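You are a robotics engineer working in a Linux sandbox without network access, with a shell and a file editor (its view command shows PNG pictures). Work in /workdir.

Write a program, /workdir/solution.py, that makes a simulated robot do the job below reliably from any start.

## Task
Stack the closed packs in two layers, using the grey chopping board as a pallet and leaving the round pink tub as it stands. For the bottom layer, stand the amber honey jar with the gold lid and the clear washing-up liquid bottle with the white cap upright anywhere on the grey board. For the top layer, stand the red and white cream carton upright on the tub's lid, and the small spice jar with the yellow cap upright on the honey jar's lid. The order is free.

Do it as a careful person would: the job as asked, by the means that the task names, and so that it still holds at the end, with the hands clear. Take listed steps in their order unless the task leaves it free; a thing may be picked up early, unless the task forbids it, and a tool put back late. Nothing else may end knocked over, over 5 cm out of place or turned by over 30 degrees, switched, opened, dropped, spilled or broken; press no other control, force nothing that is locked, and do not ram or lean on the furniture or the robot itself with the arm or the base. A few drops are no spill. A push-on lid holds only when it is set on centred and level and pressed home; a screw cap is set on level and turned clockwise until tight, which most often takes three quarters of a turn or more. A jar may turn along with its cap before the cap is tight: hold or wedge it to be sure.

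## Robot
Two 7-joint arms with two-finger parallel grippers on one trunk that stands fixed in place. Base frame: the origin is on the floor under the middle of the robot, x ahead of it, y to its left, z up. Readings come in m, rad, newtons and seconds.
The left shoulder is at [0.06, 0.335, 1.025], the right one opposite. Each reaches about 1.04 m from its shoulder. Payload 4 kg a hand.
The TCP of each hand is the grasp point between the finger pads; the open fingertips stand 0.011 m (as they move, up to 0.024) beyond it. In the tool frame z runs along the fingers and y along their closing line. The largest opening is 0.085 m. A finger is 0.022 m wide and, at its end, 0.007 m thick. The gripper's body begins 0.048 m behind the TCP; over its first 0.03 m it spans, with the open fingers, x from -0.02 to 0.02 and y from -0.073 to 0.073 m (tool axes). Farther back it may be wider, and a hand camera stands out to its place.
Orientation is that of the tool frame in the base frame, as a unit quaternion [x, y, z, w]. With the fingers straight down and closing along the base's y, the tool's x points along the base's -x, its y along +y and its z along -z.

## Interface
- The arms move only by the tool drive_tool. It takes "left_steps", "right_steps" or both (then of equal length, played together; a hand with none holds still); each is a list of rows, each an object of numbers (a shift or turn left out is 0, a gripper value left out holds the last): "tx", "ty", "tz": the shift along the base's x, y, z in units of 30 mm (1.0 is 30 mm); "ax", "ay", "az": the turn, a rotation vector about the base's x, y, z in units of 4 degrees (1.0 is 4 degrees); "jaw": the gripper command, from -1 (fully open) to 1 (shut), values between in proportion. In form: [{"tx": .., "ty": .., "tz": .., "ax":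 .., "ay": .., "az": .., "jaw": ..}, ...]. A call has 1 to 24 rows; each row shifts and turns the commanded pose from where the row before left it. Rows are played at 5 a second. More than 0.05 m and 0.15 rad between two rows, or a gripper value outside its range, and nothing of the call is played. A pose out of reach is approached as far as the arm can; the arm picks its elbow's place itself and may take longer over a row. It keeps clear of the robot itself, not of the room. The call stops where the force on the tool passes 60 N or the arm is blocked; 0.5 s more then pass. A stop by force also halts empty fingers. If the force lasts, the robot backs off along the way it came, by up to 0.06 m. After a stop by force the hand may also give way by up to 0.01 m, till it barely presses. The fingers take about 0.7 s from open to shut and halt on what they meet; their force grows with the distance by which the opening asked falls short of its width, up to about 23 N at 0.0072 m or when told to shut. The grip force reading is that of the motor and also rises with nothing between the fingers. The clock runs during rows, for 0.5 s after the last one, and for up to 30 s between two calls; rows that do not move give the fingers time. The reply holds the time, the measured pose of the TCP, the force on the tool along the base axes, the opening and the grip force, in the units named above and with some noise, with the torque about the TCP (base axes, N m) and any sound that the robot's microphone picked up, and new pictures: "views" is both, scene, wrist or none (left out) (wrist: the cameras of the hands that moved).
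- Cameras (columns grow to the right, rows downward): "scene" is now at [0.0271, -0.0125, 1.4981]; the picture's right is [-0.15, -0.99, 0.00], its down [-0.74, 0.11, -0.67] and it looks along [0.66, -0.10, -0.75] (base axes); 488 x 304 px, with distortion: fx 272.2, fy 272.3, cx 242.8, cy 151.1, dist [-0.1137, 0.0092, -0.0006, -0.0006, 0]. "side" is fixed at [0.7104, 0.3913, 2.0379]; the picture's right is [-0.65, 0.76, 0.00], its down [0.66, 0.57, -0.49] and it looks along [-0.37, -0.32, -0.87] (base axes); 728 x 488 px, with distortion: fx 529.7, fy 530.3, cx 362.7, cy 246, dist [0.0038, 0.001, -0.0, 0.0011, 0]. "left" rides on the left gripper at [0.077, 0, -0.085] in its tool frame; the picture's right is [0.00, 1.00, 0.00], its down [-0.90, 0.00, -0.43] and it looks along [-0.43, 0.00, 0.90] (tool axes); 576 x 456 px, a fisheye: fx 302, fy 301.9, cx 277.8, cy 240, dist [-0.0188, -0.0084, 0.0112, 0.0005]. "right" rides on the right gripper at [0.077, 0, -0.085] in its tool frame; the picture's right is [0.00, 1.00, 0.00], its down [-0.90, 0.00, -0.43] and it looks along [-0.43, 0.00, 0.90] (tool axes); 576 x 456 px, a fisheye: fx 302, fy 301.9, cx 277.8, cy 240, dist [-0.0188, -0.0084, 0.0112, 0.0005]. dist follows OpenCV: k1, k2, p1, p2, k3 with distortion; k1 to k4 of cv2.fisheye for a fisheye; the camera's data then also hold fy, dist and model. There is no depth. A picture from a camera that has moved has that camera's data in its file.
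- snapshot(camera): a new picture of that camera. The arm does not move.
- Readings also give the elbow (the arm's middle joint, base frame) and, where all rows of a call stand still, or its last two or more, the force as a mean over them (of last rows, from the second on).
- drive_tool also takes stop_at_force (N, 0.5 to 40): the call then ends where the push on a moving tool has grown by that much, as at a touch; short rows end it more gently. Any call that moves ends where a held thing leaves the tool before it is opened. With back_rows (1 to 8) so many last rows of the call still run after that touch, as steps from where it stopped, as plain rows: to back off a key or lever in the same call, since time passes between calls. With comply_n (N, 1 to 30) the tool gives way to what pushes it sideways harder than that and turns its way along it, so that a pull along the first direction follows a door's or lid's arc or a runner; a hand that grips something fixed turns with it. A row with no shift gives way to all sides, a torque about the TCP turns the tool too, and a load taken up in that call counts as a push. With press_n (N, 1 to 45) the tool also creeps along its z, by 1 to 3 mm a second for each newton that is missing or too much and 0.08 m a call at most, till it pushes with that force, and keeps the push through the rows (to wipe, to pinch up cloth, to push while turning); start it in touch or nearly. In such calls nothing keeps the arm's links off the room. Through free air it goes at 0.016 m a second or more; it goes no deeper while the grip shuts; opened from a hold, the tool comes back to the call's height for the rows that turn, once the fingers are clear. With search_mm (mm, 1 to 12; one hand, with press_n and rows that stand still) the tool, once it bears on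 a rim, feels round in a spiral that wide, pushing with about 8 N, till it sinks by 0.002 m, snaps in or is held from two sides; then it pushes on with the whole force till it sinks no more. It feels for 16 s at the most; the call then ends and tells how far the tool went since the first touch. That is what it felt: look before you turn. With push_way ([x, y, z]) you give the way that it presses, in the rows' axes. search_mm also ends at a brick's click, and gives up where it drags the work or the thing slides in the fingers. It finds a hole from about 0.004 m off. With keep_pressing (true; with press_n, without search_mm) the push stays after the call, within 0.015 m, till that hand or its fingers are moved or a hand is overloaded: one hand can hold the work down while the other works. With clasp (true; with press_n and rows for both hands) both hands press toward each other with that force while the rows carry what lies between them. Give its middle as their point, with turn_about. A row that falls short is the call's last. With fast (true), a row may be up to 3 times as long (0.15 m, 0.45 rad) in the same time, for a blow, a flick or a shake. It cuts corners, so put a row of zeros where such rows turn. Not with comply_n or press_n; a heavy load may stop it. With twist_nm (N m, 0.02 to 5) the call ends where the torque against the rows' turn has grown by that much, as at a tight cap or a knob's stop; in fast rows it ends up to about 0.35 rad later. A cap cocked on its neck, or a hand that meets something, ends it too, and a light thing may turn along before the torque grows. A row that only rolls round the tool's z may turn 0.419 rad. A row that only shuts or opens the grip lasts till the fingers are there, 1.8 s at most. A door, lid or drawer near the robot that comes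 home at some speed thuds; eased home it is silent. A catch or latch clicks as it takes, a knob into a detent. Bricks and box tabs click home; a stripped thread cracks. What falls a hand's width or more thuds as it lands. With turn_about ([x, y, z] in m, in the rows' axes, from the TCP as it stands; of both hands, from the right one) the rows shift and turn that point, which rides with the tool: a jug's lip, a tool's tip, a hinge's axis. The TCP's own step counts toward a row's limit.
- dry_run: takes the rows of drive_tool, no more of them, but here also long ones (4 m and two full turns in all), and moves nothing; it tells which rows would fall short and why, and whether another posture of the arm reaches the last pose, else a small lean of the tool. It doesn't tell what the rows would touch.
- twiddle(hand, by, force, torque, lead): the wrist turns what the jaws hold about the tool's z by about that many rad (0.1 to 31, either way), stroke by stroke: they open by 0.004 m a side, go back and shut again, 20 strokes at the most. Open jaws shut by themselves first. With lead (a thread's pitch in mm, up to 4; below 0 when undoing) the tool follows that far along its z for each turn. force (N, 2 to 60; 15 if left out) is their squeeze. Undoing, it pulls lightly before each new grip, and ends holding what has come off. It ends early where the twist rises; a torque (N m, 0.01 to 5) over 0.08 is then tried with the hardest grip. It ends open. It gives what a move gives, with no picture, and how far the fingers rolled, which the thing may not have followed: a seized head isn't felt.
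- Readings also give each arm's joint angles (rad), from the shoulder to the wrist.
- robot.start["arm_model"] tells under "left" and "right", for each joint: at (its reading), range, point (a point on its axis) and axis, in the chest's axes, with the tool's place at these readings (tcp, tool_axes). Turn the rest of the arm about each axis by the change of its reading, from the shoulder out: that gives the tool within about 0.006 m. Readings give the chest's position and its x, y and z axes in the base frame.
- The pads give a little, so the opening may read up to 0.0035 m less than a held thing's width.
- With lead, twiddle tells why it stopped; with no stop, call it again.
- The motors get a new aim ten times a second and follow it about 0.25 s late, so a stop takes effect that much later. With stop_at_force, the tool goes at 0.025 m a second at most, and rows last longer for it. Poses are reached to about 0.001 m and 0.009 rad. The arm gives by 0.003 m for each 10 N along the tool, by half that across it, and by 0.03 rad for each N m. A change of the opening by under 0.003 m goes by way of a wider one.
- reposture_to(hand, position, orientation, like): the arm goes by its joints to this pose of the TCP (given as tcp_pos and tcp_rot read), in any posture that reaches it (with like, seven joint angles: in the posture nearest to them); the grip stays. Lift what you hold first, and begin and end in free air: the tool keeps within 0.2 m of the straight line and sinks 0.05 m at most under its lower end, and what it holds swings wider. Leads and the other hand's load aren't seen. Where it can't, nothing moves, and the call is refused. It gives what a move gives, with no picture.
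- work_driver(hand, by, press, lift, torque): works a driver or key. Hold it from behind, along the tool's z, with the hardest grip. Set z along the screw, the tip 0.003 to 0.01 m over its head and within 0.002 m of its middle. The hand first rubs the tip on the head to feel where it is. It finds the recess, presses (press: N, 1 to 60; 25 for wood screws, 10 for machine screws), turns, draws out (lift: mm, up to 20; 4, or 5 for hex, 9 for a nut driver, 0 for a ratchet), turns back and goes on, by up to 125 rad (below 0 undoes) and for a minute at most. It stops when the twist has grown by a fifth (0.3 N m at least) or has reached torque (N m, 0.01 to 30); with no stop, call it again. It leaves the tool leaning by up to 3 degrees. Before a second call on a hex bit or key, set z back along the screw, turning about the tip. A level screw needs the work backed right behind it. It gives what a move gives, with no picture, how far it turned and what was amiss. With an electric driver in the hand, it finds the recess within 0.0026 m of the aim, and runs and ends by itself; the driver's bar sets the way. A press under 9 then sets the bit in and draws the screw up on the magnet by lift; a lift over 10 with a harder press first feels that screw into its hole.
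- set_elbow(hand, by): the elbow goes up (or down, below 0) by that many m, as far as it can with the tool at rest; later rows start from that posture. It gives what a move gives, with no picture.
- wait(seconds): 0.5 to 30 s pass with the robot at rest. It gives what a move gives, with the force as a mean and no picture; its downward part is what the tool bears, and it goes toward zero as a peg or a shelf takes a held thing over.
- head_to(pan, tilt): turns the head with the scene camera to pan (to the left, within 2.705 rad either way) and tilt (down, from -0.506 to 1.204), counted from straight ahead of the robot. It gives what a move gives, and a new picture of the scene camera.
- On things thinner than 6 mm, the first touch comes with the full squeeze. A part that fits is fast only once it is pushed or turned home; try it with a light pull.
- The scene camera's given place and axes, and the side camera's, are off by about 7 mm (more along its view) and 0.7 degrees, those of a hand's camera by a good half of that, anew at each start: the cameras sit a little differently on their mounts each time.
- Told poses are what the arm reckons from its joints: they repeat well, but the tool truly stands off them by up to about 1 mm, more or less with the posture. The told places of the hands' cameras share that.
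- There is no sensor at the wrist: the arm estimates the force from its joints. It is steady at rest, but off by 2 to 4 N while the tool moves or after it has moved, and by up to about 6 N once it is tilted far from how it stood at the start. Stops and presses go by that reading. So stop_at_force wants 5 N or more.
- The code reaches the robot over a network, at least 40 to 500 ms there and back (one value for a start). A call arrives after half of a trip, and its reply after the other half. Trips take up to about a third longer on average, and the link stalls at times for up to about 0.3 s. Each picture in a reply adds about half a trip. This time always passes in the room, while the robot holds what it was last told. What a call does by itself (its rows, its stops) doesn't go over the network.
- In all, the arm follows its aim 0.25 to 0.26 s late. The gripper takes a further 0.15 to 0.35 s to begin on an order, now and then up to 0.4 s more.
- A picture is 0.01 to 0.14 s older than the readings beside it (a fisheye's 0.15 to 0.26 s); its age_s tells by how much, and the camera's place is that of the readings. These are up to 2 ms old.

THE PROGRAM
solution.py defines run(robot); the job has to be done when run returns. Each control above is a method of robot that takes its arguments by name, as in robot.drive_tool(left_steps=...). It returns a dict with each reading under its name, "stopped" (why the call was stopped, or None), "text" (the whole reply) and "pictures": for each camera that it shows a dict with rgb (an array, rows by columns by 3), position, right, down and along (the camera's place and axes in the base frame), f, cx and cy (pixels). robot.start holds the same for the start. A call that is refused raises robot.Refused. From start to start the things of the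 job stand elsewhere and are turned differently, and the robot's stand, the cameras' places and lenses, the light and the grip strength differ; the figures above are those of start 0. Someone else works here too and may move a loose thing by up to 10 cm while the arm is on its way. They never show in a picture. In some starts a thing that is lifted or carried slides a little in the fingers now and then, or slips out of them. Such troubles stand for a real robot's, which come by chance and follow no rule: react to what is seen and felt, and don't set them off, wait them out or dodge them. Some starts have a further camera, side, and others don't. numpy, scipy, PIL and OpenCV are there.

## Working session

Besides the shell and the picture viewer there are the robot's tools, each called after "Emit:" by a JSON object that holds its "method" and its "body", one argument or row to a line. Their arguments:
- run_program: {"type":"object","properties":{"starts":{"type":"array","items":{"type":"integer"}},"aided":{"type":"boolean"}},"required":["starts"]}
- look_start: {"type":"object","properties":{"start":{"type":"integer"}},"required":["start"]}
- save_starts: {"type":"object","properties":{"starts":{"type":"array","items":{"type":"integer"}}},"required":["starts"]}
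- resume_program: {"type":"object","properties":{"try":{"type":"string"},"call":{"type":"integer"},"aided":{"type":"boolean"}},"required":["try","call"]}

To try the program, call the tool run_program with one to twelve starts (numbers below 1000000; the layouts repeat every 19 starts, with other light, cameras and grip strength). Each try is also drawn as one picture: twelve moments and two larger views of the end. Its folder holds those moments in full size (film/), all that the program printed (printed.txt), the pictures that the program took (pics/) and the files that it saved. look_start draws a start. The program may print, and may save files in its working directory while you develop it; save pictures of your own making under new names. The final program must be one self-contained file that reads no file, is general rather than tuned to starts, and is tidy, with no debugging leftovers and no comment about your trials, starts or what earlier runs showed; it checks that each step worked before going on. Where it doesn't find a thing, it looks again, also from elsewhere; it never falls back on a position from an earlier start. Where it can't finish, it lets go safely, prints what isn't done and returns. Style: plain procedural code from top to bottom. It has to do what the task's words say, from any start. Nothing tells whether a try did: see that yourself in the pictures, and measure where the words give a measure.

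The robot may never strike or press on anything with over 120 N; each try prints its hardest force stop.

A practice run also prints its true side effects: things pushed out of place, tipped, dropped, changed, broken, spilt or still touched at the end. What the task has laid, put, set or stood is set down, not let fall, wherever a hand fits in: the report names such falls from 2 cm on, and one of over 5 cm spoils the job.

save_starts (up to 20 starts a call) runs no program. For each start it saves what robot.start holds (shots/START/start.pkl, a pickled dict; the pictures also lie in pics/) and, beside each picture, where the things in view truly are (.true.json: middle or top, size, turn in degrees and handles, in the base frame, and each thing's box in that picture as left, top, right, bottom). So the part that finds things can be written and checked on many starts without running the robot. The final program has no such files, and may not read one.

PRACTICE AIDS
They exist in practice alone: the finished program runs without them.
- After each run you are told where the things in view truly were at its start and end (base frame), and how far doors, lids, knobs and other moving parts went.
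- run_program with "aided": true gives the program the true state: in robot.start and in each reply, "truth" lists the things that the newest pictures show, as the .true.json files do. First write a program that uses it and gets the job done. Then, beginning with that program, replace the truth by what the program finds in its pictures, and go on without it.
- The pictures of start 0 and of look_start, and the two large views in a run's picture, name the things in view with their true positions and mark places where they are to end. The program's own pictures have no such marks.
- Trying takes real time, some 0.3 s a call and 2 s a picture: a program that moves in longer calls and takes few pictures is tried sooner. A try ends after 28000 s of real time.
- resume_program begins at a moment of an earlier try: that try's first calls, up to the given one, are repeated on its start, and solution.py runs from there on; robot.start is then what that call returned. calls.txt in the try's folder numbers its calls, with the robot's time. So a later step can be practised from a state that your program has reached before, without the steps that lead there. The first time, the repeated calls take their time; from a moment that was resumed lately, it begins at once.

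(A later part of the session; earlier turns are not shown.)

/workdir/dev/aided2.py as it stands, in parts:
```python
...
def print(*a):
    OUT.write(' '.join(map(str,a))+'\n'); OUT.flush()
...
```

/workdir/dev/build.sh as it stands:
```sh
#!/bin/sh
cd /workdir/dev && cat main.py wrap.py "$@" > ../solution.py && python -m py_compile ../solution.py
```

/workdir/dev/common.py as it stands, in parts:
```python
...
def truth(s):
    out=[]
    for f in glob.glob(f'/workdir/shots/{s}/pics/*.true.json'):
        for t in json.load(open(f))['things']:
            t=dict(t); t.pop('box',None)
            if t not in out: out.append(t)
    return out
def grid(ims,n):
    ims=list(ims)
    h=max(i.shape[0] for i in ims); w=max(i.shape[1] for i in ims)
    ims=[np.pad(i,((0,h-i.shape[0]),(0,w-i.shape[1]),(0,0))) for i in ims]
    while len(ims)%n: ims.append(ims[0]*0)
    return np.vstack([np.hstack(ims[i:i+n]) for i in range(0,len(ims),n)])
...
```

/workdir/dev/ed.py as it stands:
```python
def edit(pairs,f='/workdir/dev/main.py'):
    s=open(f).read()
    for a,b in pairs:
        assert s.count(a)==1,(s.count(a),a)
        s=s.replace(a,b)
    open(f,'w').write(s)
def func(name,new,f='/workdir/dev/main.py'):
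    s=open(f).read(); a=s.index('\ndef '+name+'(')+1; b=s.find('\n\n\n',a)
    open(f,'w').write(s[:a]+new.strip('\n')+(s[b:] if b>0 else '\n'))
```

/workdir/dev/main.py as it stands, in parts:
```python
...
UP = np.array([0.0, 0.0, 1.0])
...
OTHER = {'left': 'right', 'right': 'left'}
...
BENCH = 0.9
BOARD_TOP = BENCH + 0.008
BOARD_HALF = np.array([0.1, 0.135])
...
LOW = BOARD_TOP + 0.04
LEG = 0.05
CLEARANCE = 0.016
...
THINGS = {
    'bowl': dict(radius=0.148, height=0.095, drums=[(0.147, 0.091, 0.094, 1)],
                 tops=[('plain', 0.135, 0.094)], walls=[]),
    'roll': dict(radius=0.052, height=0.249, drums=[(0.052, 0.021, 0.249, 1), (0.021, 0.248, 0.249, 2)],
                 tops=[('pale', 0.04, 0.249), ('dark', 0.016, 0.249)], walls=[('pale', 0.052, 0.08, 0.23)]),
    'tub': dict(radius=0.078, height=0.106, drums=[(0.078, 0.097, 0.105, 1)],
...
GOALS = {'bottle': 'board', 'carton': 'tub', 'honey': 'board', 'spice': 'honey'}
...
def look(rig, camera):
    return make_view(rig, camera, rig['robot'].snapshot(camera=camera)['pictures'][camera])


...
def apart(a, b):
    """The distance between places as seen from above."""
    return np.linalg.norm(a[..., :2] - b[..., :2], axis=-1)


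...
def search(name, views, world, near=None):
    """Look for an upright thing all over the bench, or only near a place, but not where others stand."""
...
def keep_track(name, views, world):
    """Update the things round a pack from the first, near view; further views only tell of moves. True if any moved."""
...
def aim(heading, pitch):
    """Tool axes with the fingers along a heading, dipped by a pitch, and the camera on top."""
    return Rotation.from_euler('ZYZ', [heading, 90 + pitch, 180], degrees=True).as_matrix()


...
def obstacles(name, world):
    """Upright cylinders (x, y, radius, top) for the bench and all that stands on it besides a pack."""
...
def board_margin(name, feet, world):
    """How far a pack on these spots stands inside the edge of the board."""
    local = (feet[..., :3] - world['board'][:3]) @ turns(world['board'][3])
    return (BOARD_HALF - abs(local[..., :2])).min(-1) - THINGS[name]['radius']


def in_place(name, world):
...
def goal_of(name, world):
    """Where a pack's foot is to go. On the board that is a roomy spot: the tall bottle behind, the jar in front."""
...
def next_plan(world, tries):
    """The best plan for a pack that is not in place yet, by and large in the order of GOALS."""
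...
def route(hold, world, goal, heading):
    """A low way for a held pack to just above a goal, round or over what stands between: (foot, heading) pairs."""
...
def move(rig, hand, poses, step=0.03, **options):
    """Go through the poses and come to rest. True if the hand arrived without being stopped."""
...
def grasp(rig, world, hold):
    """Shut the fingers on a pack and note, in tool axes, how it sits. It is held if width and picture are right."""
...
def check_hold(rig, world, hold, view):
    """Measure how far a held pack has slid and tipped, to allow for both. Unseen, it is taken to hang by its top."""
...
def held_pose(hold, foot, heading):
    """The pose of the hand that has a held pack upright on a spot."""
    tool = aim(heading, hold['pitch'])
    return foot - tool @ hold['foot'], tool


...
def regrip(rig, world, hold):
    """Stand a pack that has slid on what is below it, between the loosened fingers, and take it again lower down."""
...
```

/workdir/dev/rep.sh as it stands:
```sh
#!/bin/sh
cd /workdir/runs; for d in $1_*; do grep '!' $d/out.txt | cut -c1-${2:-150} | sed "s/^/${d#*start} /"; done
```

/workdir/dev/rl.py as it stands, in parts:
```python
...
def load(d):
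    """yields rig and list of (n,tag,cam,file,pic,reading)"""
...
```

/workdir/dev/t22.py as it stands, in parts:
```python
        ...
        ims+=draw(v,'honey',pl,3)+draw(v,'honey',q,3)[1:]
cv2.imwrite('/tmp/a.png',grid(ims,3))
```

```bash
cd /workdir/dev && export OMP_NUM_THREADS=1 OPENBLAS_NUM_THREADS=1; cat > t24.py <<'E'
import numpy as np,main as M,common,sys
N={'bottle':'bottle of washing-up liquid','carton':'single cream carton','honey':'jar of honey','spice':'spice jar','board':'grey chopping board'}
D={n:[] for n in N}
for s in range(19):
    T=common.truth(s); P={}
    for n in N:
        t=[t for t in T if t['name']==N[n]]
        if t: P[n]=np.array(t[0].get('centre',t[0].get('top'))[:2])
    if 'board' in P:
        for n in P: D[n].append(P[n]-(P['board'] if n!='board' else 0))
RG={n:(np.min(D[n],0),np.max(D[n],0)) for n in N}
mv=int(sys.argv[1]); R=np.random.default_rng(mv)
if not mv: print({n:np.round(RG[n],3).tolist() for n in N})
bad=0;costs=[]
for it in range(int(sys.argv[2])):
    b=R.uniform(RG['board'][0]-.05,RG['board'][1]+.05)
    P=lambda d,z,a=0:np.array([*(b+d),z,a])
    w={'clutter':[('bowl',P((.143,-.245),.9)),('bowl',P((.338,-.465),.9)),('roll',P((.129,.211),.9)),('roll',P((.204,.526),.9))],'board':P((0,0),.908),'tub':P((0,.055),.908)}
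    moved=R.choice(list(M.GOALS)) if mv else None
    for n in M.GOALS:
        while True:
            d=R.uniform(RG[n][0]-.01,RG[n][1]+.01)
            if n==moved: a=R.uniform(0,6.28); d+=R.uniform(.04,.1)*np.array([np.cos(a),np.sin(a)])
            p=P(d,.9 if n in('bottle','spice') else .908,R.uniform(-.8,.8)); c=M.obstacles(n,w)[1:]
            if (M.apart(p,c)>c[:,2]+M.THINGS[n]['radius']+.01).all() and d[0]>-.125: break
        w[n]=p
    o=[]
    while plan:=M.next_plan(w,[]):
        n=plan['name']; w[n]=np.append(M.goal_of(n,w),0); o.append('%s%s%d:%.0f'%(n[0],plan['hand'][0],plan['pitch'],plan['cost'])); costs.append(plan['cost'])
    un=[n for n in M.GOALS if not M.in_place(n,w)]
    if un or max(costs[-4:])>14: print('board',b.round(2),[(n,(w[n][:2]-b).round(3)) for n in un],*o)
    bad+=bool(un)
print('bad',bad,np.percentile(costs,[50,90,99]).round(1))
E
(time python t24.py 0 200 > /tmp/o1 & python t24.py 1 200 > /tmp/o2; wait); cat /tmp/o1; echo; cat /tmp/o2
```

```text
{'bottle': [[0.138, -0.047], [0.271, 0.061]], 'carton': [[-0.108, -0.291], [-0.051, -0.185]], 'honey': [[-0.107, -0.447], [-0.005, -0.294]], 'spice': [[-0.123, 0.173], [-0.039, 0.271]], 'board': [[0.57, 0.015], [0.67, 0.115]]}
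bad 0 [0.5 1.4 4.2]

board [ 0.69 -0.03] [('bottle', array([ 0.364, -0.017]))] cr42:1 hr50:0 sl42:1
board [0.58 0.16] [('bottle', array([0.227, 0.151]))] cl50:0 hr50:0 sl50:0
bad 2 [0.5 1.4 5.1]
real	1m1.955s
user	0m56.140s
sys	0m2.062s
```

```bash
cd /workdir && dev/build.sh
```

```text
(no output)
```

Emit:
{"method": "run_program", "body": {
  "starts": [47,48,49,50,51,52,53,54,55,56,57,58]
}}

```text
start 47: the program ran to its end; ended at 326 s after 205 calls; force stops 0; side effects: none; picture: runs/012_start47/film.png
truly, at the start (base frame, m): bottle of washing-up liquid middle [0.726, 0.083, 1.006], turned -150.0 degrees; jar of honey middle [0.463, -0.268, 0.964], turned 97.0 degrees; single cream carton middle [0.475, -0.164, 0.974], turned -54.0 degrees; lid middle [0.57, 0.12, 1.009], turned -90.0 degrees; spice jar middle [0.5, 0.323, 0.95], turned -130.0 degrees; lid middle [0.475, -0.164, 1.039], turned -54.0 degrees; lid middle [0.463, -0.268, 1.017], turned 97.0 degrees; lid middle [0.5, 0.323, 0.994], turned -130.0 degrees; tub of beetroot dip middle [0.57, 0.12, 0.959], turned -90.0 degrees; grey chopping board middle [0.57, 0.065, 0.904], turned -90.0 degrees; second board on the long bench middle [0.537, -0.25, 0.904], turned -90.0 degrees; lid middle [0.726, 0.083, 1.107], turned -150.0 degrees; far kitchen roll middle [0.699, 0.276, 1.035], turned 60.0 degrees
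truly, at the end (base frame, m): bottle of washing-up liquid middle [0.62, -0.002, 1.014], turned -155.0 degrees; jar of honey middle [0.518, -0.022, 0.964], turned 102.0 degrees; single cream carton middle [0.572, 0.12, 1.08], turned -23.0 degrees; lid middle [0.57, 0.12, 1.009], turned -90.0 degrees; spice jar middle [0.518, -0.022, 1.074], turned -180.0 degrees; lid middle [0.572, 0.12, 1.145], turned -23.0 degrees; lid middle [0.518, -0.022, 1.119], turned -180.0 degrees; far kitchen roll middle [0.699, 0.276, 1.035], turned 60.0 degrees; lid middle [0.62, -0.002, 1.115], turned -155.0 degrees; lid middle [0.518, -0.022, 1.017], turned 102.0 degrees
All four packs stand in place.

start 48: the program ran to its end; ended at 628 s after 277 calls; force stops 0; side effects: washing up liquid tipped; picture: runs/012_start48/film.png
truly, at the start (base frame, m): bottle of washing-up liquid middle [0.782, 0.002, 1.006], turned 90.0 degrees; grey chopping board top [0.62, 0.015, 0.908], turned -90.0 degrees; jar of honey middle [0.527, -0.364, 0.964], turned -77.0 degrees; single cream carton middle [0.554, -0.276, 0.974], turned 169.0 degrees; lid middle [0.62, 0.07, 1.009], turned -90.0 degrees; spice jar middle [0.53, 0.247, 0.95], turned -57.0 degrees; lid middle [0.554, -0.276, 1.039], turned 169.0 degrees; lid middle [0.53, 0.247, 0.994], turned -57.0 degrees; lid middle [0.527, -0.364, 1.017], turned -77.0 degrees; tub of beetroot dip middle [0.62, 0.07, 0.959], turned -90.0 degrees; second board on the long bench middle [0.587, -0.3, 0.904], turned -90.0 degrees; grey chopping board middle [0.62, 0.015, 0.904], turned -90.0 degrees; far kitchen roll middle [0.749, 0.226, 1.035], turned 60.0 degrees
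truly, at the end (base frame, m): bottle of washing-up liquid middle [0.861, -0.031, 0.931], turned 83.0 degrees; grey chopping board top [0.62, 0.015, 0.908], turned -90.0 degrees; jar of honey middle [0.565, -0.068, 0.964], turned -45.0 degrees; single cream carton middle [0.621, 0.068, 1.08], turned 125.0 degrees; lid middle [0.62, 0.07, 1.009], turned -90.0 degrees; spice jar middle [0.564, -0.068, 1.074], turned -85.0 degrees; lid middle [0.564, -0.068, 1.119], turned -85.0 degrees; lid middle [0.621, 0.068, 1.145], turned 125.0 degrees; lid middle [0.565, -0.068, 1.017], turned -45.0 degrees
Not done: the bottle on the board.

start 49: the program ran to its end; ended at 392 s after 199 calls; force stops 0; side effects: none; picture: runs/012_start49/film.png
truly, at the start (base frame, m): bottle of washing-up liquid middle [0.726, 0.117, 1.006], turned 139.0 degrees; grey chopping board top [0.57, 0.065, 0.908], turned -90.0 degrees; jar of honey middle [0.485, -0.286, 0.964], turned -54.0 degrees; single cream carton middle [0.478, -0.145, 0.974], turned -160.0 degrees; lid middle [0.57, 0.12, 1.009], turned -90.0 degrees; spice jar middle [0.49, 0.326, 0.95], turned -113.0 degrees; lid middle [0.478, -0.145, 1.039], turned -160.0 degrees; lid middle [0.485, -0.286, 1.017], turned -54.0 degrees; lid middle [0.49, 0.326, 0.994], turned -113.0 degrees; tub of beetroot dip middle [0.57, 0.12, 0.959], turned -90.0 degrees; second board on the long bench middle [0.537, -0.25, 0.904], turned -90.0 degrees; grey chopping board middle [0.57, 0.065, 0.904], turned -90.0 degrees; lid middle [0.726, 0.117, 1.107], turned 139.0 degrees; far kitchen roll middle [0.699, 0.276, 1.035], turned 60.0 degrees
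truly, at the end (base frame, m): bottle of washing-up liquid middle [0.619, -0.003, 1.014], turned 115.0 degrees; grey chopping board top [0.57, 0.065, 0.908], turned -90.0 degrees; jar of honey middle [0.517, -0.021, 0.964], turned -15.0 degrees; single cream carton middle [0.57, 0.12, 1.08], turned -139.0 degrees; lid middle [0.57, 0.12, 1.009], turned -90.0 degrees; spice jar middle [0.517, -0.02, 1.074], turned -130.0 degrees; lid middle [0.57, 0.12, 1.145], turned -139.0 degrees; lid middle [0.517, -0.02, 1.119], turned -130.0 degrees; far kitchen roll middle [0.699, 0.276, 1.035], turned 60.0 degrees; lid middle [0.619, -0.003, 1.115], turned 115.0 degrees; lid middle [0.517, -0.021, 1.017], turned -15.0 degrees
All four packs stand in place.

start 50: the program ran to its end; ended at 326 s after 191 calls; force stops 0; side effects: none; picture: runs/012_start50/film.png
truly, at the start (base frame, m): bottle of washing-up liquid middle [0.78, 0.018, 1.006], turned 78.0 degrees; jar of honey middle [0.527, -0.311, 0.964], turned 41.0 degrees; single cream carton middle [0.541, -0.198, 0.974], turned 170.0 degrees; lid middle [0.62, 0.07, 1.009], turned -90.0 degrees; spice jar middle [0.534, 0.198, 0.95], turned -81.0 degrees; lid middle [0.541, -0.198, 1.039], turned 170.0 degrees; lid middle [0.534, 0.198, 0.994], turned -81.0 degrees; lid middle [0.527, -0.311, 1.017], turned 41.0 degrees; tub of beetroot dip middle [0.62, 0.07, 0.959], turned -90.0 degrees; grey chopping board middle [0.62, 0.015, 0.904], turned -90.0 degrees; second board on the long bench middle [0.587, -0.3, 0.904], turned -90.0 degrees; far kitchen roll middle [0.749, 0.226, 1.035], turned 60.0 degrees; lid middle [0.78, 0.018, 1.107], turned 78.0 degrees
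truly, at the end (base frame, m): bottle of washing-up liquid middle [0.668, -0.051, 1.014], turned 70.0 degrees; jar of honey middle [0.565, -0.073, 0.964], turned 66.0 degrees; single cream carton middle [0.62, 0.071, 1.08], turned -144.0 degrees; lid middle [0.62, 0.07, 1.009], turned -90.0 degrees; spice jar middle [0.565, -0.072, 1.074], turned -105.0 degrees; lid middle [0.565, -0.072, 1.119], turned -105.0 degrees; lid middle [0.62, 0.071, 1.145], turned -144.0 degrees; lid middle [0.565, -0.073, 1.017], turned 66.0 degrees; lid middle [0.668, -0.051, 1.115], turned 70.0 degrees
All four packs stand in place.

start 51: the program ran to its end; ended at 391 s after 212 calls; force stops 0; side effects: none; picture: runs/012_start51/film.png
truly, at the start (base frame, m): bottle of washing-up liquid middle [0.891, 0.018, 1.006], turned 99.0 degrees; grey chopping board top [0.62, 0.065, 0.908], turned -90.0 degrees; jar of honey middle [0.533, -0.283, 0.964], turned -155.0 degrees; single cream carton middle [0.516, -0.162, 0.974], turned 72.0 degrees; lid middle [0.62, 0.12, 1.009], turned -90.0 degrees; spice jar middle [0.581, 0.326, 0.95], turned 1.0 degrees; lid middle [0.516, -0.162, 1.039], turned 72.0 degrees; lid middle [0.533, -0.283, 1.017], turned -155.0 degrees; lid middle [0.581, 0.326, 0.994], turned 1.0 degrees; tub of beetroot dip middle [0.62, 0.12, 0.959], turned -90.0 degrees; second board on the long bench middle [0.587, -0.25, 0.904], turned -90.0 degrees; grey chopping board middle [0.62, 0.065, 0.904], turned -90.0 degrees
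truly, at the end (base frame, m): bottle of washing-up liquid middle [0.668, -0.003, 1.014], turned 96.0 degrees; jar of honey middle [0.564, -0.025, 0.964], turned -129.0 degrees; single cream carton middle [0.619, 0.119, 1.08], turned 69.0 degrees; lid middle [0.62, 0.12, 1.009], turned -90.0 degrees; spice jar middle [0.565, -0.025, 1.074], turned -34.0 degrees; lid middle [0.619, 0.119, 1.145], turned 69.0 degrees; lid middle [0.565, -0.025, 1.119], turned -34.0 degrees
All four packs stand in place.

start 52: the program ran to its end; ended at 368 s after 224 calls; force stops 0; side effects: none; picture: runs/012_start52/film.png
truly, at the start (base frame, m): bottle of washing-up liquid middle [0.822, 0.126, 1.006], turned -95.0 degrees; jar of honey middle [0.611, -0.229, 0.964], turned 4.0 degrees; single cream carton middle [0.6, -0.12, 0.974], turned 7.0 degrees; lid middle [0.67, 0.12, 1.009], turned -90.0 degrees; spice jar middle [0.556, 0.319, 0.95], turned -113.0 degrees; lid middle [0.6, -0.12, 1.039], turned 7.0 degrees; lid middle [0.611, -0.229, 1.017], turned 4.0 degrees; lid middle [0.556, 0.319, 0.994], turned -113.0 degrees; tub of beetroot dip middle [0.67, 0.12, 0.959], turned -90.0 degrees; second board on the long bench middle [0.637, -0.25, 0.904], turned -90.0 degrees; grey chopping board middle [0.67, 0.065, 0.904], turned -90.0 degrees
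truly, at the end (base frame, m): bottle of washing-up liquid middle [0.719, -0.003, 1.014], turned -117.0 degrees; grey chopping board top [0.67, 0.065, 0.908], turned -90.0 degrees; jar of honey middle [0.614, -0.022, 0.964], turned 19.0 degrees; single cream carton middle [0.672, 0.117, 1.08], turned 37.0 degrees; lid middle [0.67, 0.12, 1.009], turned -90.0 degrees; spice jar middle [0.613, -0.023, 1.074], turned -140.0 degrees; lid middle [0.672, 0.117, 1.145], turned 37.0 degrees; lid middle [0.613, -0.023, 1.119], turned -140.0 degrees
All four packs stand in place.

start 53: the program ran to its end; ended at 327 s after 208 calls; force stops 0; side effects: none; picture: runs/012_start53/film.png
truly, at the start (base frame, m): bottle of washing-up liquid middle [0.758, 0.056, 1.006], turned -78.0 degrees; jar of honey middle [0.528, -0.364, 0.964], turned -144.0 degrees; single cream carton middle [0.512, -0.169, 0.974], turned 86.0 degrees; lid middle [0.62, 0.12, 1.009], turned -90.0 degrees; spice jar middle [0.556, 0.326, 0.95], turned 6.0 degrees; lid middle [0.512, -0.169, 1.039], turned 86.0 degrees; lid middle [0.528, -0.364, 1.017], turned -144.0 degrees; lid middle [0.556, 0.326, 0.994], turned 6.0 degrees; tub of beetroot dip middle [0.62, 0.12, 0.959], turned -90.0 degrees; second board on the long bench middle [0.587, -0.25, 0.904], turned -90.0 degrees; lid middle [0.758, 0.056, 1.107], turned -78.0 degrees; grey chopping board middle [0.62, 0.065, 0.904], turned -90.0 degrees
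truly, at the end (base frame, m): bottle of washing-up liquid middle [0.668, -0.005, 1.014], turned -85.0 degrees; grey chopping board top [0.62, 0.065, 0.908], turned -90.0 degrees; jar of honey middle [0.563, -0.024, 0.964], turned -109.0 degrees; single cream carton middle [0.62, 0.12, 1.08], turned 130.0 degrees; lid middle [0.62, 0.12, 1.009], turned -90.0 degrees; spice jar middle [0.563, -0.025, 1.074], turned -28.0 degrees; lid middle [0.62, 0.12, 1.145], turned 130.0 degrees; lid middle [0.563, -0.025, 1.119], turned -28.0 degrees
All four packs stand in place.

start 54: the program ran to its end; ended at 348 s after 235 calls; force stops 0; side effects: none; picture: runs/012_start54/film.png
truly, at the start (base frame, m): bottle of washing-up liquid middle [0.839, 0.026, 1.006], turned 75.0 degrees; grey chopping board top [0.67, 0.065, 0.908], turned -90.0 degrees; jar of honey middle [0.59, -0.347, 0.964], turned -42.0 degrees; single cream carton middle [0.586, -0.191, 0.974], turned -54.0 degrees; lid middle [0.67, 0.12, 1.009], turned -90.0 degrees; spice jar middle [0.579, 0.336, 0.95], turned -95.0 degrees; lid middle [0.586, -0.191, 1.039], turned -54.0 degrees; lid middle [0.59, -0.347, 1.017], turned -42.0 degrees; lid middle [0.579, 0.336, 0.994], turned -95.0 degrees; tub of beetroot dip middle [0.67, 0.12, 0.959], turned -90.0 degrees; second board on the long bench middle [0.637, -0.25, 0.904], turned -90.0 degrees; grey chopping board middle [0.67, 0.065, 0.904], turned -90.0 degrees
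truly, at the end (base frame, m): bottle of washing-up liquid middle [0.721, 0.001, 1.014], turned 70.0 degrees; jar of honey middle [0.617, -0.022, 0.964], turned -16.0 degrees; single cream carton middle [0.676, 0.121, 1.08], turned -19.0 degrees; lid middle [0.67, 0.12, 1.009], turned -90.0 degrees; spice jar middle [0.617, -0.021, 1.074], turned -134.0 degrees; lid middle [0.676, 0.121, 1.145], turned -19.0 degrees; lid middle [0.617, -0.021, 1.119], turned -134.0 degrees
All four packs stand in place.

start 55: the program ran to its end; ended at 381 s after 214 calls; force stops 0; side effects: none; picture: runs/012_start55/film.png
truly, at the start (base frame, m): bottle of washing-up liquid middle [0.78, 0.074, 1.006], turned -28.0 degrees; grey chopping board top [0.62, 0.065, 0.908], turned -90.0 degrees; jar of honey middle [0.567, -0.368, 0.964], turned -161.0 degrees; single cream carton middle [0.553, -0.145, 0.974], turned 126.0 degrees; lid middle [0.62, 0.12, 1.009], turned -90.0 degrees; spice jar middle [0.497, 0.309, 0.95], turned -82.0 degrees; lid middle [0.553, -0.145, 1.039], turned 126.0 degrees; lid middle [0.497, 0.309, 0.994], turned -82.0 degrees; lid middle [0.567, -0.368, 1.017], turned -161.0 degrees; tub of beetroot dip middle [0.62, 0.12, 0.959], turned -90.0 degrees; second board on the long bench middle [0.587, -0.25, 0.904], turned -90.0 degrees; grey chopping board middle [0.62, 0.065, 0.904], turned -90.0 degrees; lid middle [0.78, 0.074, 1.107], turned -28.0 degrees
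truly, at the end (base frame, m): bottle of washing-up liquid middle [0.668, -0.005, 1.014], turned -32.0 degrees; jar of honey middle [0.565, -0.024, 0.964], turned -126.0 degrees; single cream carton middle [0.62, 0.118, 1.08], turned 158.0 degrees; lid middle [0.62, 0.12, 1.009], turned -90.0 degrees; spice jar middle [0.564, -0.025, 1.074], turned -100.0 degrees; lid middle [0.62, 0.118, 1.145], turned 158.0 degrees; lid middle [0.564, -0.025, 1.119], turned -100.0 degrees
All four packs stand in place.

start 56: the program ran to its end; ended at 333 s after 207 calls; force stops 0; side effects: none; picture: runs/012_start56/film.png
truly, at the start (base frame, m): bottle of washing-up liquid middle [0.834, 0.004, 1.006], turned 144.0 degrees; grey chopping board top [0.67, 0.015, 0.908], turned -90.0 degrees; jar of honey middle [0.595, -0.42, 0.964], turned -22.0 degrees; single cream carton middle [0.587, -0.209, 0.974], turned 55.0 degrees; lid middle [0.67, 0.07, 1.009], turned -90.0 degrees; spice jar middle [0.576, 0.259, 0.95], turned 112.0 degrees; lid middle [0.587, -0.209, 1.039], turned 55.0 degrees; lid middle [0.576, 0.259, 0.994], turned 112.0 degrees; tub of beetroot dip middle [0.67, 0.07, 0.959], turned -90.0 degrees; lid middle [0.595, -0.42, 1.017], turned -22.0 degrees
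truly, at the end (base frame, m): bottle of washing-up liquid middle [0.719, -0.051, 1.014], turned 136.0 degrees; jar of honey middle [0.615, -0.074, 0.964], turned 12.0 degrees; single cream carton middle [0.676, 0.069, 1.08], turned 67.0 degrees; lid middle [0.67, 0.07, 1.009], turned -90.0 degrees; spice jar middle [0.616, -0.074, 1.074], turned 93.0 degrees; lid middle [0.616, -0.074, 1.119], turned 93.0 degrees; lid middle [0.676, 0.069, 1.145], turned 67.0 degrees
All four packs stand in place.

start 57: the program ran to its end; ended at 361 s after 200 calls; force stops 0; side effects: none; picture: runs/012_start57/film.png
truly, at the start (base frame, m): bottle of washing-up liquid middle [0.754, 0.097, 1.006], turned -83.0 degrees; grey chopping board top [0.57, 0.065, 0.908], turned -90.0 degrees; jar of honey middle [0.49, -0.374, 0.964], turned -129.0 degrees; single cream carton middle [0.489, -0.137, 0.974], turned 5.0 degrees; lid middle [0.57, 0.12, 1.009], turned -90.0 degrees; spice jar middle [0.516, 0.247, 0.95], turned 179.0 degrees; lid middle [0.489, -0.137, 1.039], turned 5.0 degrees; lid middle [0.516, 0.247, 0.994], turned 179.0 degrees; lid middle [0.49, -0.374, 1.017], turned -129.0 degrees; tub of beetroot dip middle [0.57, 0.12, 0.959], turned -90.0 degrees; second board on the long bench middle [0.537, -0.25, 0.904], turned -90.0 degrees; grey chopping board middle [0.57, 0.065, 0.904], turned -90.0 degrees; far kitchen roll middle [0.699, 0.276, 1.035], turned 60.0 degrees; lid middle [0.754, 0.097, 1.107], turned -83.0 degrees
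truly, at the end (base frame, m): bottle of washing-up liquid middle [0.618, -0.003, 1.014], turned -101.0 degrees; grey chopping board top [0.57, 0.065, 0.908], turned -90.0 degrees; jar of honey middle [0.515, -0.019, 0.964], turned -79.0 degrees; single cream carton middle [0.571, 0.121, 1.08], turned 42.0 degrees; lid middle [0.57, 0.12, 1.009], turned -90.0 degrees; spice jar middle [0.515, -0.019, 1.074], turned 172.0 degrees; lid middle [0.571, 0.121, 1.145], turned 42.0 degrees; lid middle [0.515, -0.019, 1.119], turned 172.0 degrees; far kitchen roll middle [0.699, 0.276, 1.035], turned 60.0 degrees; lid middle [0.618, -0.003, 1.115], turned -101.0 degrees; lid middle [0.515, -0.019, 1.017], turned -79.0 degrees
All four packs stand in place.

start 58: the program ran to its end; ended at 350 s after 209 calls; force stops 0; side effects: spice jar/cap on the floor; spice jar broken; spilled 37 ml or g; spice jar/cap was pushed out of place; spice jar/cap was dropped, not set down; something was spilt; picture: runs/012_start58/film.png
truly, at the start (base frame, m): bottle of washing-up liquid middle [0.904, 0.075, 1.006], turned 73.0 degrees; grey chopping board top [0.67, 0.115, 0.908], turned -90.0 degrees; jar of honey middle [0.665, -0.32, 0.964], turned 4.0 degrees; single cream carton middle [0.59, -0.128, 0.974], turned 102.0 degrees; lid middle [0.67, 0.17, 1.009], turned -90.0 degrees; spice jar middle [0.565, 0.301, 0.95], turned 39.0 degrees; lid middle [0.59, -0.128, 1.039], turned 102.0 degrees; lid middle [0.565, 0.301, 0.994], turned 39.0 degrees; lid middle [0.665, -0.32, 1.017], turned 4.0 degrees; second board on the long bench middle [0.637, -0.2, 0.904], turned -90.0 degrees; tub of beetroot dip middle [0.67, 0.17, 0.959], turned -90.0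 degrees
truly, at the end (base frame, m): bottle of washing-up liquid middle [0.719, 0.047, 1.014], turned 67.0 degrees; grey chopping board top [0.67, 0.115, 0.908], turned -90.0 degrees; jar of honey middle [0.615, 0.028, 0.964], turned 35.0 degrees; single cream carton middle [0.673, 0.173, 1.08], turned 130.0 degrees; lid middle [0.67, 0.17, 1.009], turned -90.0 degrees; spice jar middle [6.873, -36.06, -59.961], turned -81.0 degrees; lid middle [0.673, 0.173, 1.145], turned 130.0 degrees
Not done: the spice on the honey.
```

```bash
cd /workdir; dev/rep.sh 012 130 | grep -v -E "REFUSED reposture|MISSING|^48|^58"; echo; sed -n '/next_plan/,/MISSING/p' runs/012_start48/out.txt | grep -v find_all | cut -c1-190 | head -40; echo; sed -n '/next_plan {name=spice/,/MISSING/p' runs/012_start58/out.txt | grep -v find_all | cut -c1-190 | head -50
```

```text
52  69  146.7 check_hold carton [600 -121 908 140] rel [18 0 -114] pitch 25.1 !LOOSE w 0.0552 F [0.3, -1.8, -4.2]
52  76  156.6 regrip !REGRIP carton [608 -119 908 141] True
52  80  162.2 move !SHORT [2 -4 3][-0.166, 0.585, -1.073, 1.974, 1.89, 0.833, -1.852]
52  81  162.2 check_hold carton [618 -84 910 193] rel [12 -0 -116] pitch 28.9 !LOOSE w 0.0565 F [-0.8, -6.5, 3.3]
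52  88  171.4 regrip !REGRIP carton [621 -88 908 186] True
52 136  242.5 check_hold honey [612 -179 908 273] rel [-0 -0 -93] pitch 50.6 !LOOSE w 0.0544 F [1.4, -1.4, 1.4]
52 143  251.1 regrip !REGRIP honey [611 -178 908 279] True
54 130  206.0 check_hold honey [603 -201 925 213] rel [-7 -0 -85] pitch 55.0 !LOOSE w 0.054 F [-0.2, 0.9, -1.7]
54 137  216.8 regrip !REGRIP honey [608 -200 908 209] True
54 139  218.5 check_hold honey [607 -199 908 216] rel [4 -0 -93] pitch 47.3 !LOOSE w 0.0548 F [-1.7, 3.4, 1.5]
54 146  226.5 regrip !REGRIP honey [610 -198 908 210] True
54 151  232.1 check_hold honey [612 -149 908 290] rel [-2 0 -94] pitch 51.1 !LOOSE w 0.054 F [-0.3, 1.7, 4.4]
54 158  241.2 regrip !REGRIP honey [610 -149 908 290] True
56  83  154.0 check_hold carton [612 -50 1023 -506] rel [-3 -1 -113] pitch 37.3 !LOOSE w 0.0547 F [-1.1, -1.6, -0.5]
56  86  156.5 check_hold carton [617 -40 1030 -497] rel [-4 -1 -113] pitch 37.5 !LOOSE w 0.0547 F [0.5, -2.6, -2.2]
56  89  159.7 check_hold carton [635 -4 1031 -473] rel [-4 -1 -113] pitch 37.5 !LOOSE w 0.0547 F [-0.1, -1.2, -2.3]
56  92  163.2 check_hold carton [652 34 1029 -434] rel [-4 -1 -113] pitch 37.6 !LOOSE w 0.0547 F [0.5, -3.0, -3.1]
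56  95  166.6 check_hold carton [670 70 1030 -411] rel [-4 -1 -113] pitch 37.5 !LOOSE w 0.0547 F [0.5, -1.5, -3.8]
56  99  172.7 check_hold carton [669 71 1014 -411] rel [-4 -1 -113] pitch 37.6 !LOOSE w 0.0547 F [0.6, -0.8, 0.3]

 18   43.6 next_plan {name=bottle hand=left pitch=28 first=-24.70 last=-32.49 cost=0.51}
 22   58.9 refine   approach bottle ([781 3 898 0] 0.82)
 24   61.6 refine   approach bottle ([781 3 898 0] 0.75)
 26   65.7 refine   approach bottle ([782 2 898 0] 0.77)
 28   69.4 refine   approach bottle ([782 2 898 0] 0.83)
 28   69.4 approach True
 30   72.2 refine   grasp bottle ([782 2 898 0] 0.80)
 30   72.2 find_held 0.87
 30   72.2 grasp {name=bottle hand=left held=True seen=True firm=True heading=-24.87 pitch=28.01 top=[72 1 -38] foot=[-117 -0 63] first=(28.01 [72 1 -38] [-117 -0 63])}0.0611
 32   74.5 find_held 0.86
 32   74.5 check_hold bottle [781 2 924 -433] rel [0 0 -133] pitch 28.0  w 0.0611 F [0.8, -2.3, -2.0]
 34   79.3 move !SHORT [1 0 4][0.471, 0.571, 0.012, 1.585, 0.279, -0.103, -0.267]
 35   79.3 find_held 0.78
 35   79.3 check_hold bottle [740 -18 906 -488] rel [22 0 -154] pitch 20.1 !LOOSE w 0.0617 F [2.4, -2.5, 4.9]
 37   83.5    stop lower stopped in row 9 (left hand): the force on the tool changed by as much as was asked; the commanded p
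 38   85.6 !TEXT drive_tool regrip heard: thud
 39   85.6 refine   regrip bottle ([737 -18 914 -488] 0.04)
 39   85.6 refine   regrip bottle ([715 -64 904 0] 0.30)
 39   85.6 refine   regrip bottle ([715 -64 904 0] 0.30)
 39   85.6 regrip !REGRIP bottle [740 -18 904 -488] False
 39   85.6 carry !FAIL
 46  100.1 find_board ([618 20 908 -1] 0.62)
 58  167.2 next_plan {name=carton hand=right pitch=50 first=79.17 last=35.78 cost=9.23}
 62  176.1 refine   approach carton ([554 -276 904 -190] 0.73)
 64  178.8 refine   approach carton ([554 -276 907 -151] 0.72)
 66  182.8 refine   approach carton ([554 -276 908 -234] 0.71)
 68  186.6 refine   approach carton ([554 -276 907 -153] 0.67)
 68  186.6 approach True
 70  189.4 refine   grasp carton ([554 -276 907 -156] 0.64)
 70  189.4 find_held 0.77
 70  189.4 grasp {name=carton hand=right held=True seen=True firm=True heading=79.39 pitch=49.98 top=[22 -0 -26] foot=[-65 0 78] first=(49.98 [22 -0 -26] [-65 0 78])}0.0551
 72  192.1 find_held 0.78
 72  192.1 check_hold carton [554 -276 907 1381] rel [4 -0 -121] pitch 48.3 !LOOSE w 0.0551 F [-1.0, 0.6, -1.2]
 74  195.5    stop lower stopped in row 4 (right hand): the force on the tool changed by as much as was asked; the commanded 
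 76  197.3 refine   regrip carton ([554 -275 907 1315] 0.69)
 79  202.2 refine   grasp carton ([554 -275 907 1394] 0.67)
 79  202.2 find_held 0.79
 79  202.2 grasp {name=carton hand=right held=True seen=True firm=True heading=79.22 pitch=50.07 top=[23 -0 -27] foot=[-64 -0 77] first=(50.07 [23 -0 -27] [-64 -0 77])}0.0551
 79  202.2 regrip !REGRIP carton [554 -275 906 1383] True
 81  204.2 find_held 0.78

168  242.1 next_plan {name=spice hand=left pitch=50 first=-3.87 last=-28.95 cost=0.25}
172  250.6 refine   approach spice ([565 300 899 0] 0.88)
174  252.9 refine   approach spice ([563 300 902 0] 0.79)
176  257.1 refine   approach spice ([564 300 901 0] 0.80)
178  261.0 refine   approach spice ([564 301 900 0] 0.82)
178  261.0 approach True
180  264.3 refine   grasp spice ([565 301 899 0] 0.84)
180  264.3 find_held 0.91
180  264.3 grasp {name=spice hand=left held=True seen=True firm=True heading=-3.83 pitch=49.72 top=[26 -0 -30] foot=[-40 -0 49] first=(49.72 [26 -0 -30] [-40 -0 49])}0.0416
182  266.2 find_held 0.93
182  266.2 check_hold spice [565 300 924 -66] rel [1 0 -63] pitch 49.7  w 0.0416 F [-2.1, 0.8, -1.8]
185  269.9 find_held 0.85
185  269.9 check_hold spice [581 255 908 -147] rel [-12 0 -78] pitch 59.1 !LOOSE w 0.0416 F [-0.5, 0.5, 0.4]
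187  273.1    stop lower stopped in row 4 (left hand): the force on the tool changed by as much as was asked; the commanded p
189  274.7 refine   regrip spice ([572 266 906 -147] 0.66)
190  276.7 !STOP regrip stopped in row 6 (left hand): the force on the tool changed by as much as was asked; the commanded p
190  276.7 regrip !REGRIP spice [572 266 906 -147] False
190  276.7 carry !FAIL
192  280.9 !TEXT drive_tool  heard: crash, thud
197  285.4 find_board ([668 115 908 5] 0.51)
```

```bash
cd /workdir/dev && export OMP_NUM_THREADS=1 OPENBLAS_NUM_THREADS=1; cat > sh2.py <<'E'
# sh2.py scale cols run lo hi [run lo hi]
import rl,sys,cv2
from common import grid
sc=float(sys.argv[1]); n=int(sys.argv[2]); A=sys.argv[3:]; ims=[]
for run,lo,hi in zip(A[::3],A[1::3],A[2::3]):
    rig,P=rl.load(run)
    for e in P:
        if int(lo)<=e[0]<=int(hi):
            im=cv2.resize(cv2.imread(e[3]),None,fx=sc,fy=sc,interpolation=cv2.INTER_AREA); cv2.putText(im,f'{e[0]} {e[1]} {e[2]}',(5,15),0,.5,(255,0,0),2); ims.append(im)
cv2.imwrite('/tmp/a.png',grid(ims,n))
E
python sh2.py .7 3 012_start48 35 39 012_start58 185 189
```

```text
(no output)
```

View /tmp/a.png

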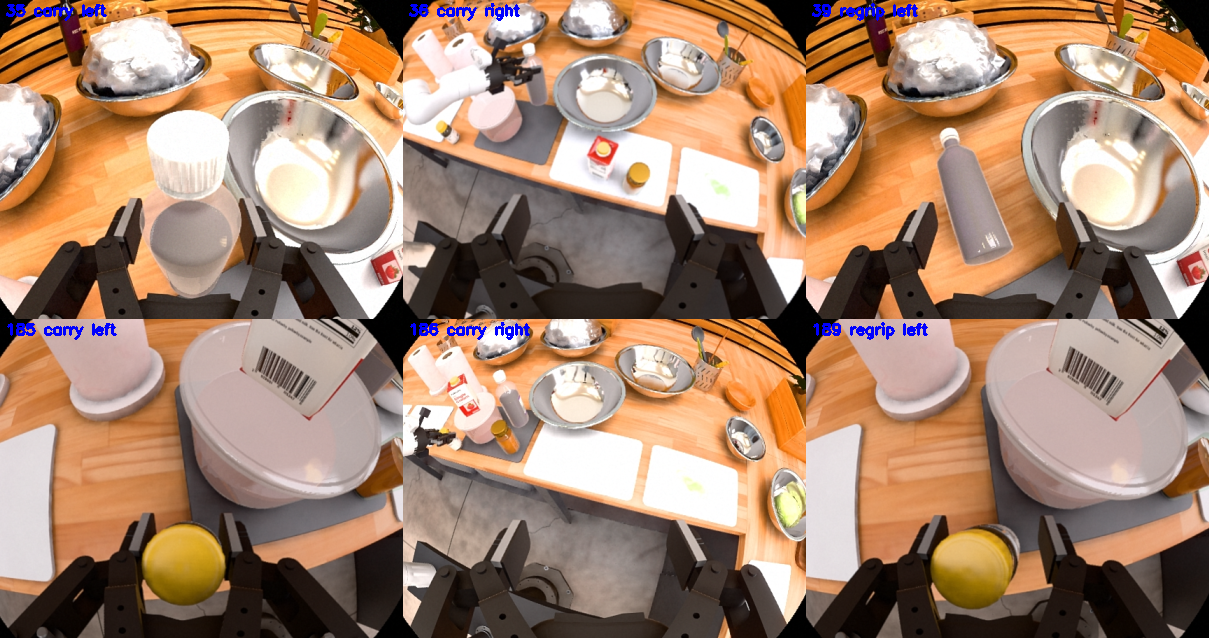

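```bash
cd /workdir/dev && export OMP_NUM_THREADS=1 OPENBLAS_NUM_THREADS=1; cp main.py main_012.py; python - <<'E'
from ed import edit,func
edit([("CLEARANCE = 0.016","CLEARANCE = 0.02"),
("cylinders = [(0.7, 0, 2, BOARD_TOP)]","cylinders = [(0.7, 0, 2, BENCH)]"),
("        ready = name in world and support in world and (support not in GOALS or in_place(support, world))\n",
 "        ready = {name, support, 'board'} <= set(world) and (support not in GOALS or in_place(support, world))\n"),
("    front = world['board'][0] - 0.09 if 'board' in world else min(start[0], goal[0])\n",
 "    front = world['board'][0] - BOARD_HALF[0] - 0.018\n"),
("""        for detour in np.arange(-0.12, 0.121, 0.01):
            ground = start[:2] + np.outer(shares, line) + np.outer(np.interp(shares, [0, share, 1], [0, detour, 0]), across)
            under_pack = apart(ground[:, None], cylinders) < cylinders[:, 2] + pack['radius'] + 0.014
            under_hand = apart((ground[:, None] + parts[..., :2])[:, :, None], cylinders) < cylinders[:, 2] + balls[:, 3:] + 0.01
            heights = np.maximum((under_pack * cylinders[:, 3]).max(1),
                                 (under_hand * (cylinders[:, 3] + balls[:, 3:] - parts[..., 2:])).max((1, 2))) + CLEARANCE
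""","""        bow = np.sin(np.interp(shares, [0, share, 1], [0, np.pi / 2, np.pi]))
        for detour in np.arange(-0.12, 0.121, 0.004):
            ground = start[:2] + np.outer(shares, line) + np.outer(detour * bow, across)
            under_pack = apart(ground[:, None], cylinders) < radii + pack['radius'] + 0.014
            under_hand = apart((ground[:, None] + parts[..., :2])[:, :, None], cylinders) < radii + balls[:, 3:] + 0.01
            heights = CLEARANCE + np.maximum((under_pack * tops).max(1),
                                             (under_hand * (tops + balls[:, 3:] - parts[..., 2:])).max((1, 2)))
"""),
("    shares = np.linspace(0, 1, 30)\n","    radii, tops, shares = cylinders[:, 2], cylinders[:, 3], np.linspace(0, 1, 30)\n"),
("def postures(rig,",'''def resting_place(hold, world, course):
    """The nearest (foot, heading) to stand a held pack on: its origin, or on its course but off the board's edge."""
    name = hold['name']
    uneven = 2 * THINGS[name]['radius'] + 0.04
    level = [point for point in course if point[0][2] < LOW and not -uneven < board_margin(name, point[0], world) < 0]
    return min([hold['origin']] + level, key=lambda point: apart(point[0], world[name]))


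def postures(rig,'''),
])
func('carry','''
def carry(rig, world, hold, spot, heading, regrips=5):
    """Carry a held pack to just above a spot, or else its goal, with a look at it and round it after each leg.

    Gives the spot, or None if the pack is lost or its way is blocked.
    """
    name, hand = hold['name'], hold['hand']
    way, stops = None, 0
    for _ in range(60):
        if not hold['held'] or stops > 3:
            break
        goal = goal_of(name, world) if spot is None else spot
        if way is None:
            way = course = route(hold, world, goal, heading)
        if not way:
            return goal if apart(goal, world[name]) < 0.03 else np.append(world[name][:2], goal[2])
        if regrips and not hold['firm'] and world[name][2] < LOW:
            rest = resting_place(hold, world, course)
            if apart(rest[0], world[name]) < 0.008 or carry(rig, world, hold, *rest, regrips=0) is not None:
                regrip(rig, world, hold)
            way, regrips = None, regrips - 1
            continue
        steps = np.diff([world[name][:3]] + [foot for foot, _ in way], axis=0)
        count = 1 if steps[0, 2] > 0.006 else max(1, np.searchsorted(np.cumsum(np.linalg.norm(steps, axis=1)), LEG))
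        arrived = move(rig, hand, [held_pose(hold, *point) for point in way[:count]], 0.018)
        arrived &= np.linalg.norm(rig['reading'][hand + '_ft_force']) < 20
        stops += not arrived
        view = look(rig, hand)
        check_hold(rig, world, hold, view)
        moved = keep_track(name, [view, look(rig, OTHER[hand])], world)
        way = None if moved or not arrived else way[count:]
    return None
''')
edit([("""    hold = dict(name=name, hand=hand)
    grasp(rig, world, hold)
    for heading, spot in ((plan['last'], None), (plan['first'], world[name][:3])):
        spot = carry(rig, world, hold, heading, spot)
""","""    hold = dict(name=name, hand=hand, origin=(world[name][:3], plan['first']))
    grasp(rig, world, hold)
    for target in ((None, plan['last']), hold['origin']):
        spot = carry(rig, world, hold, *target)
""")])
E
cat > t25.py <<'E'
# draw the planned routes of all layouts
import numpy as np,main as M,common,cv2,re,glob,time
ims=[]
for d in sorted(glob.glob('../runs/009_*'))+sorted(glob.glob('../runs/012_*'))[:8]:
    l=re.search(r' survey .*',open(d+'/out.txt').read()).group(0)
    A=lambda v:np.array(v.split(),float)/1000
    w={n:A(v) for n,v in re.findall(r'(\w+)=\[([-\d ]+)\]',l)}; w['clutter']=[(n,A(v)) for n,v in re.findall(r'\((bowl|roll) \[([-\d ]+)\]',l)]
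    b=w['board']; S=380; im=np.full((190,310,3),255,np.uint8)
    px=lambda p:(int(round(125-(p[1]-b[1])*S)),int(round(125-(p[0]-b[0])*S)))
    cv2.rectangle(im,px(b[:2]+M.BOARD_HALF),px(b[:2]-M.BOARD_HALF),(200,200,200),-1); cv2.line(im,px((b[0]-.142,2)),px((b[0]-.142,-2)),(0,0,0))
    for c in M.obstacles('',w)[1:]: cv2.circle(im,px(c),int(c[2]*S),(120,120,120),1)
    while plan:=M.next_plan(w,[]):
        n=plan['name']; h=dict(name=n,heading=plan['first'],pitch=plan['pitch'],foot=-M.THINGS[n]['grip']*M.UP@M.aim(0,plan['pitch']))
        t=time.time(); g=M.goal_of(n,w); r=M.route(h,w,g,plan['last']); t=time.time()-t
        for (p,_),(q,_) in zip(r,r[1:]): cv2.line(im,px(p),px(q),(0,160,0) if q[2]<.925 else (255,100,0) if q[2]<M.LOW else (0,0,255) if q[2]<1.06 else (255,0,255),2)
        w[n]=np.append(g,0); cv2.circle(im,px(g),int(M.THINGS[n]['radius']*S),(0,0,0),1)
    cv2.putText(im,d[-2:],(3,14),0,.5,(0,0,0)); ims.append(im)
print(t); cv2.imwrite('/tmp/a.png',common.grid(ims,4))
E
python t25.py
```

```text
0.07206869125366211
```

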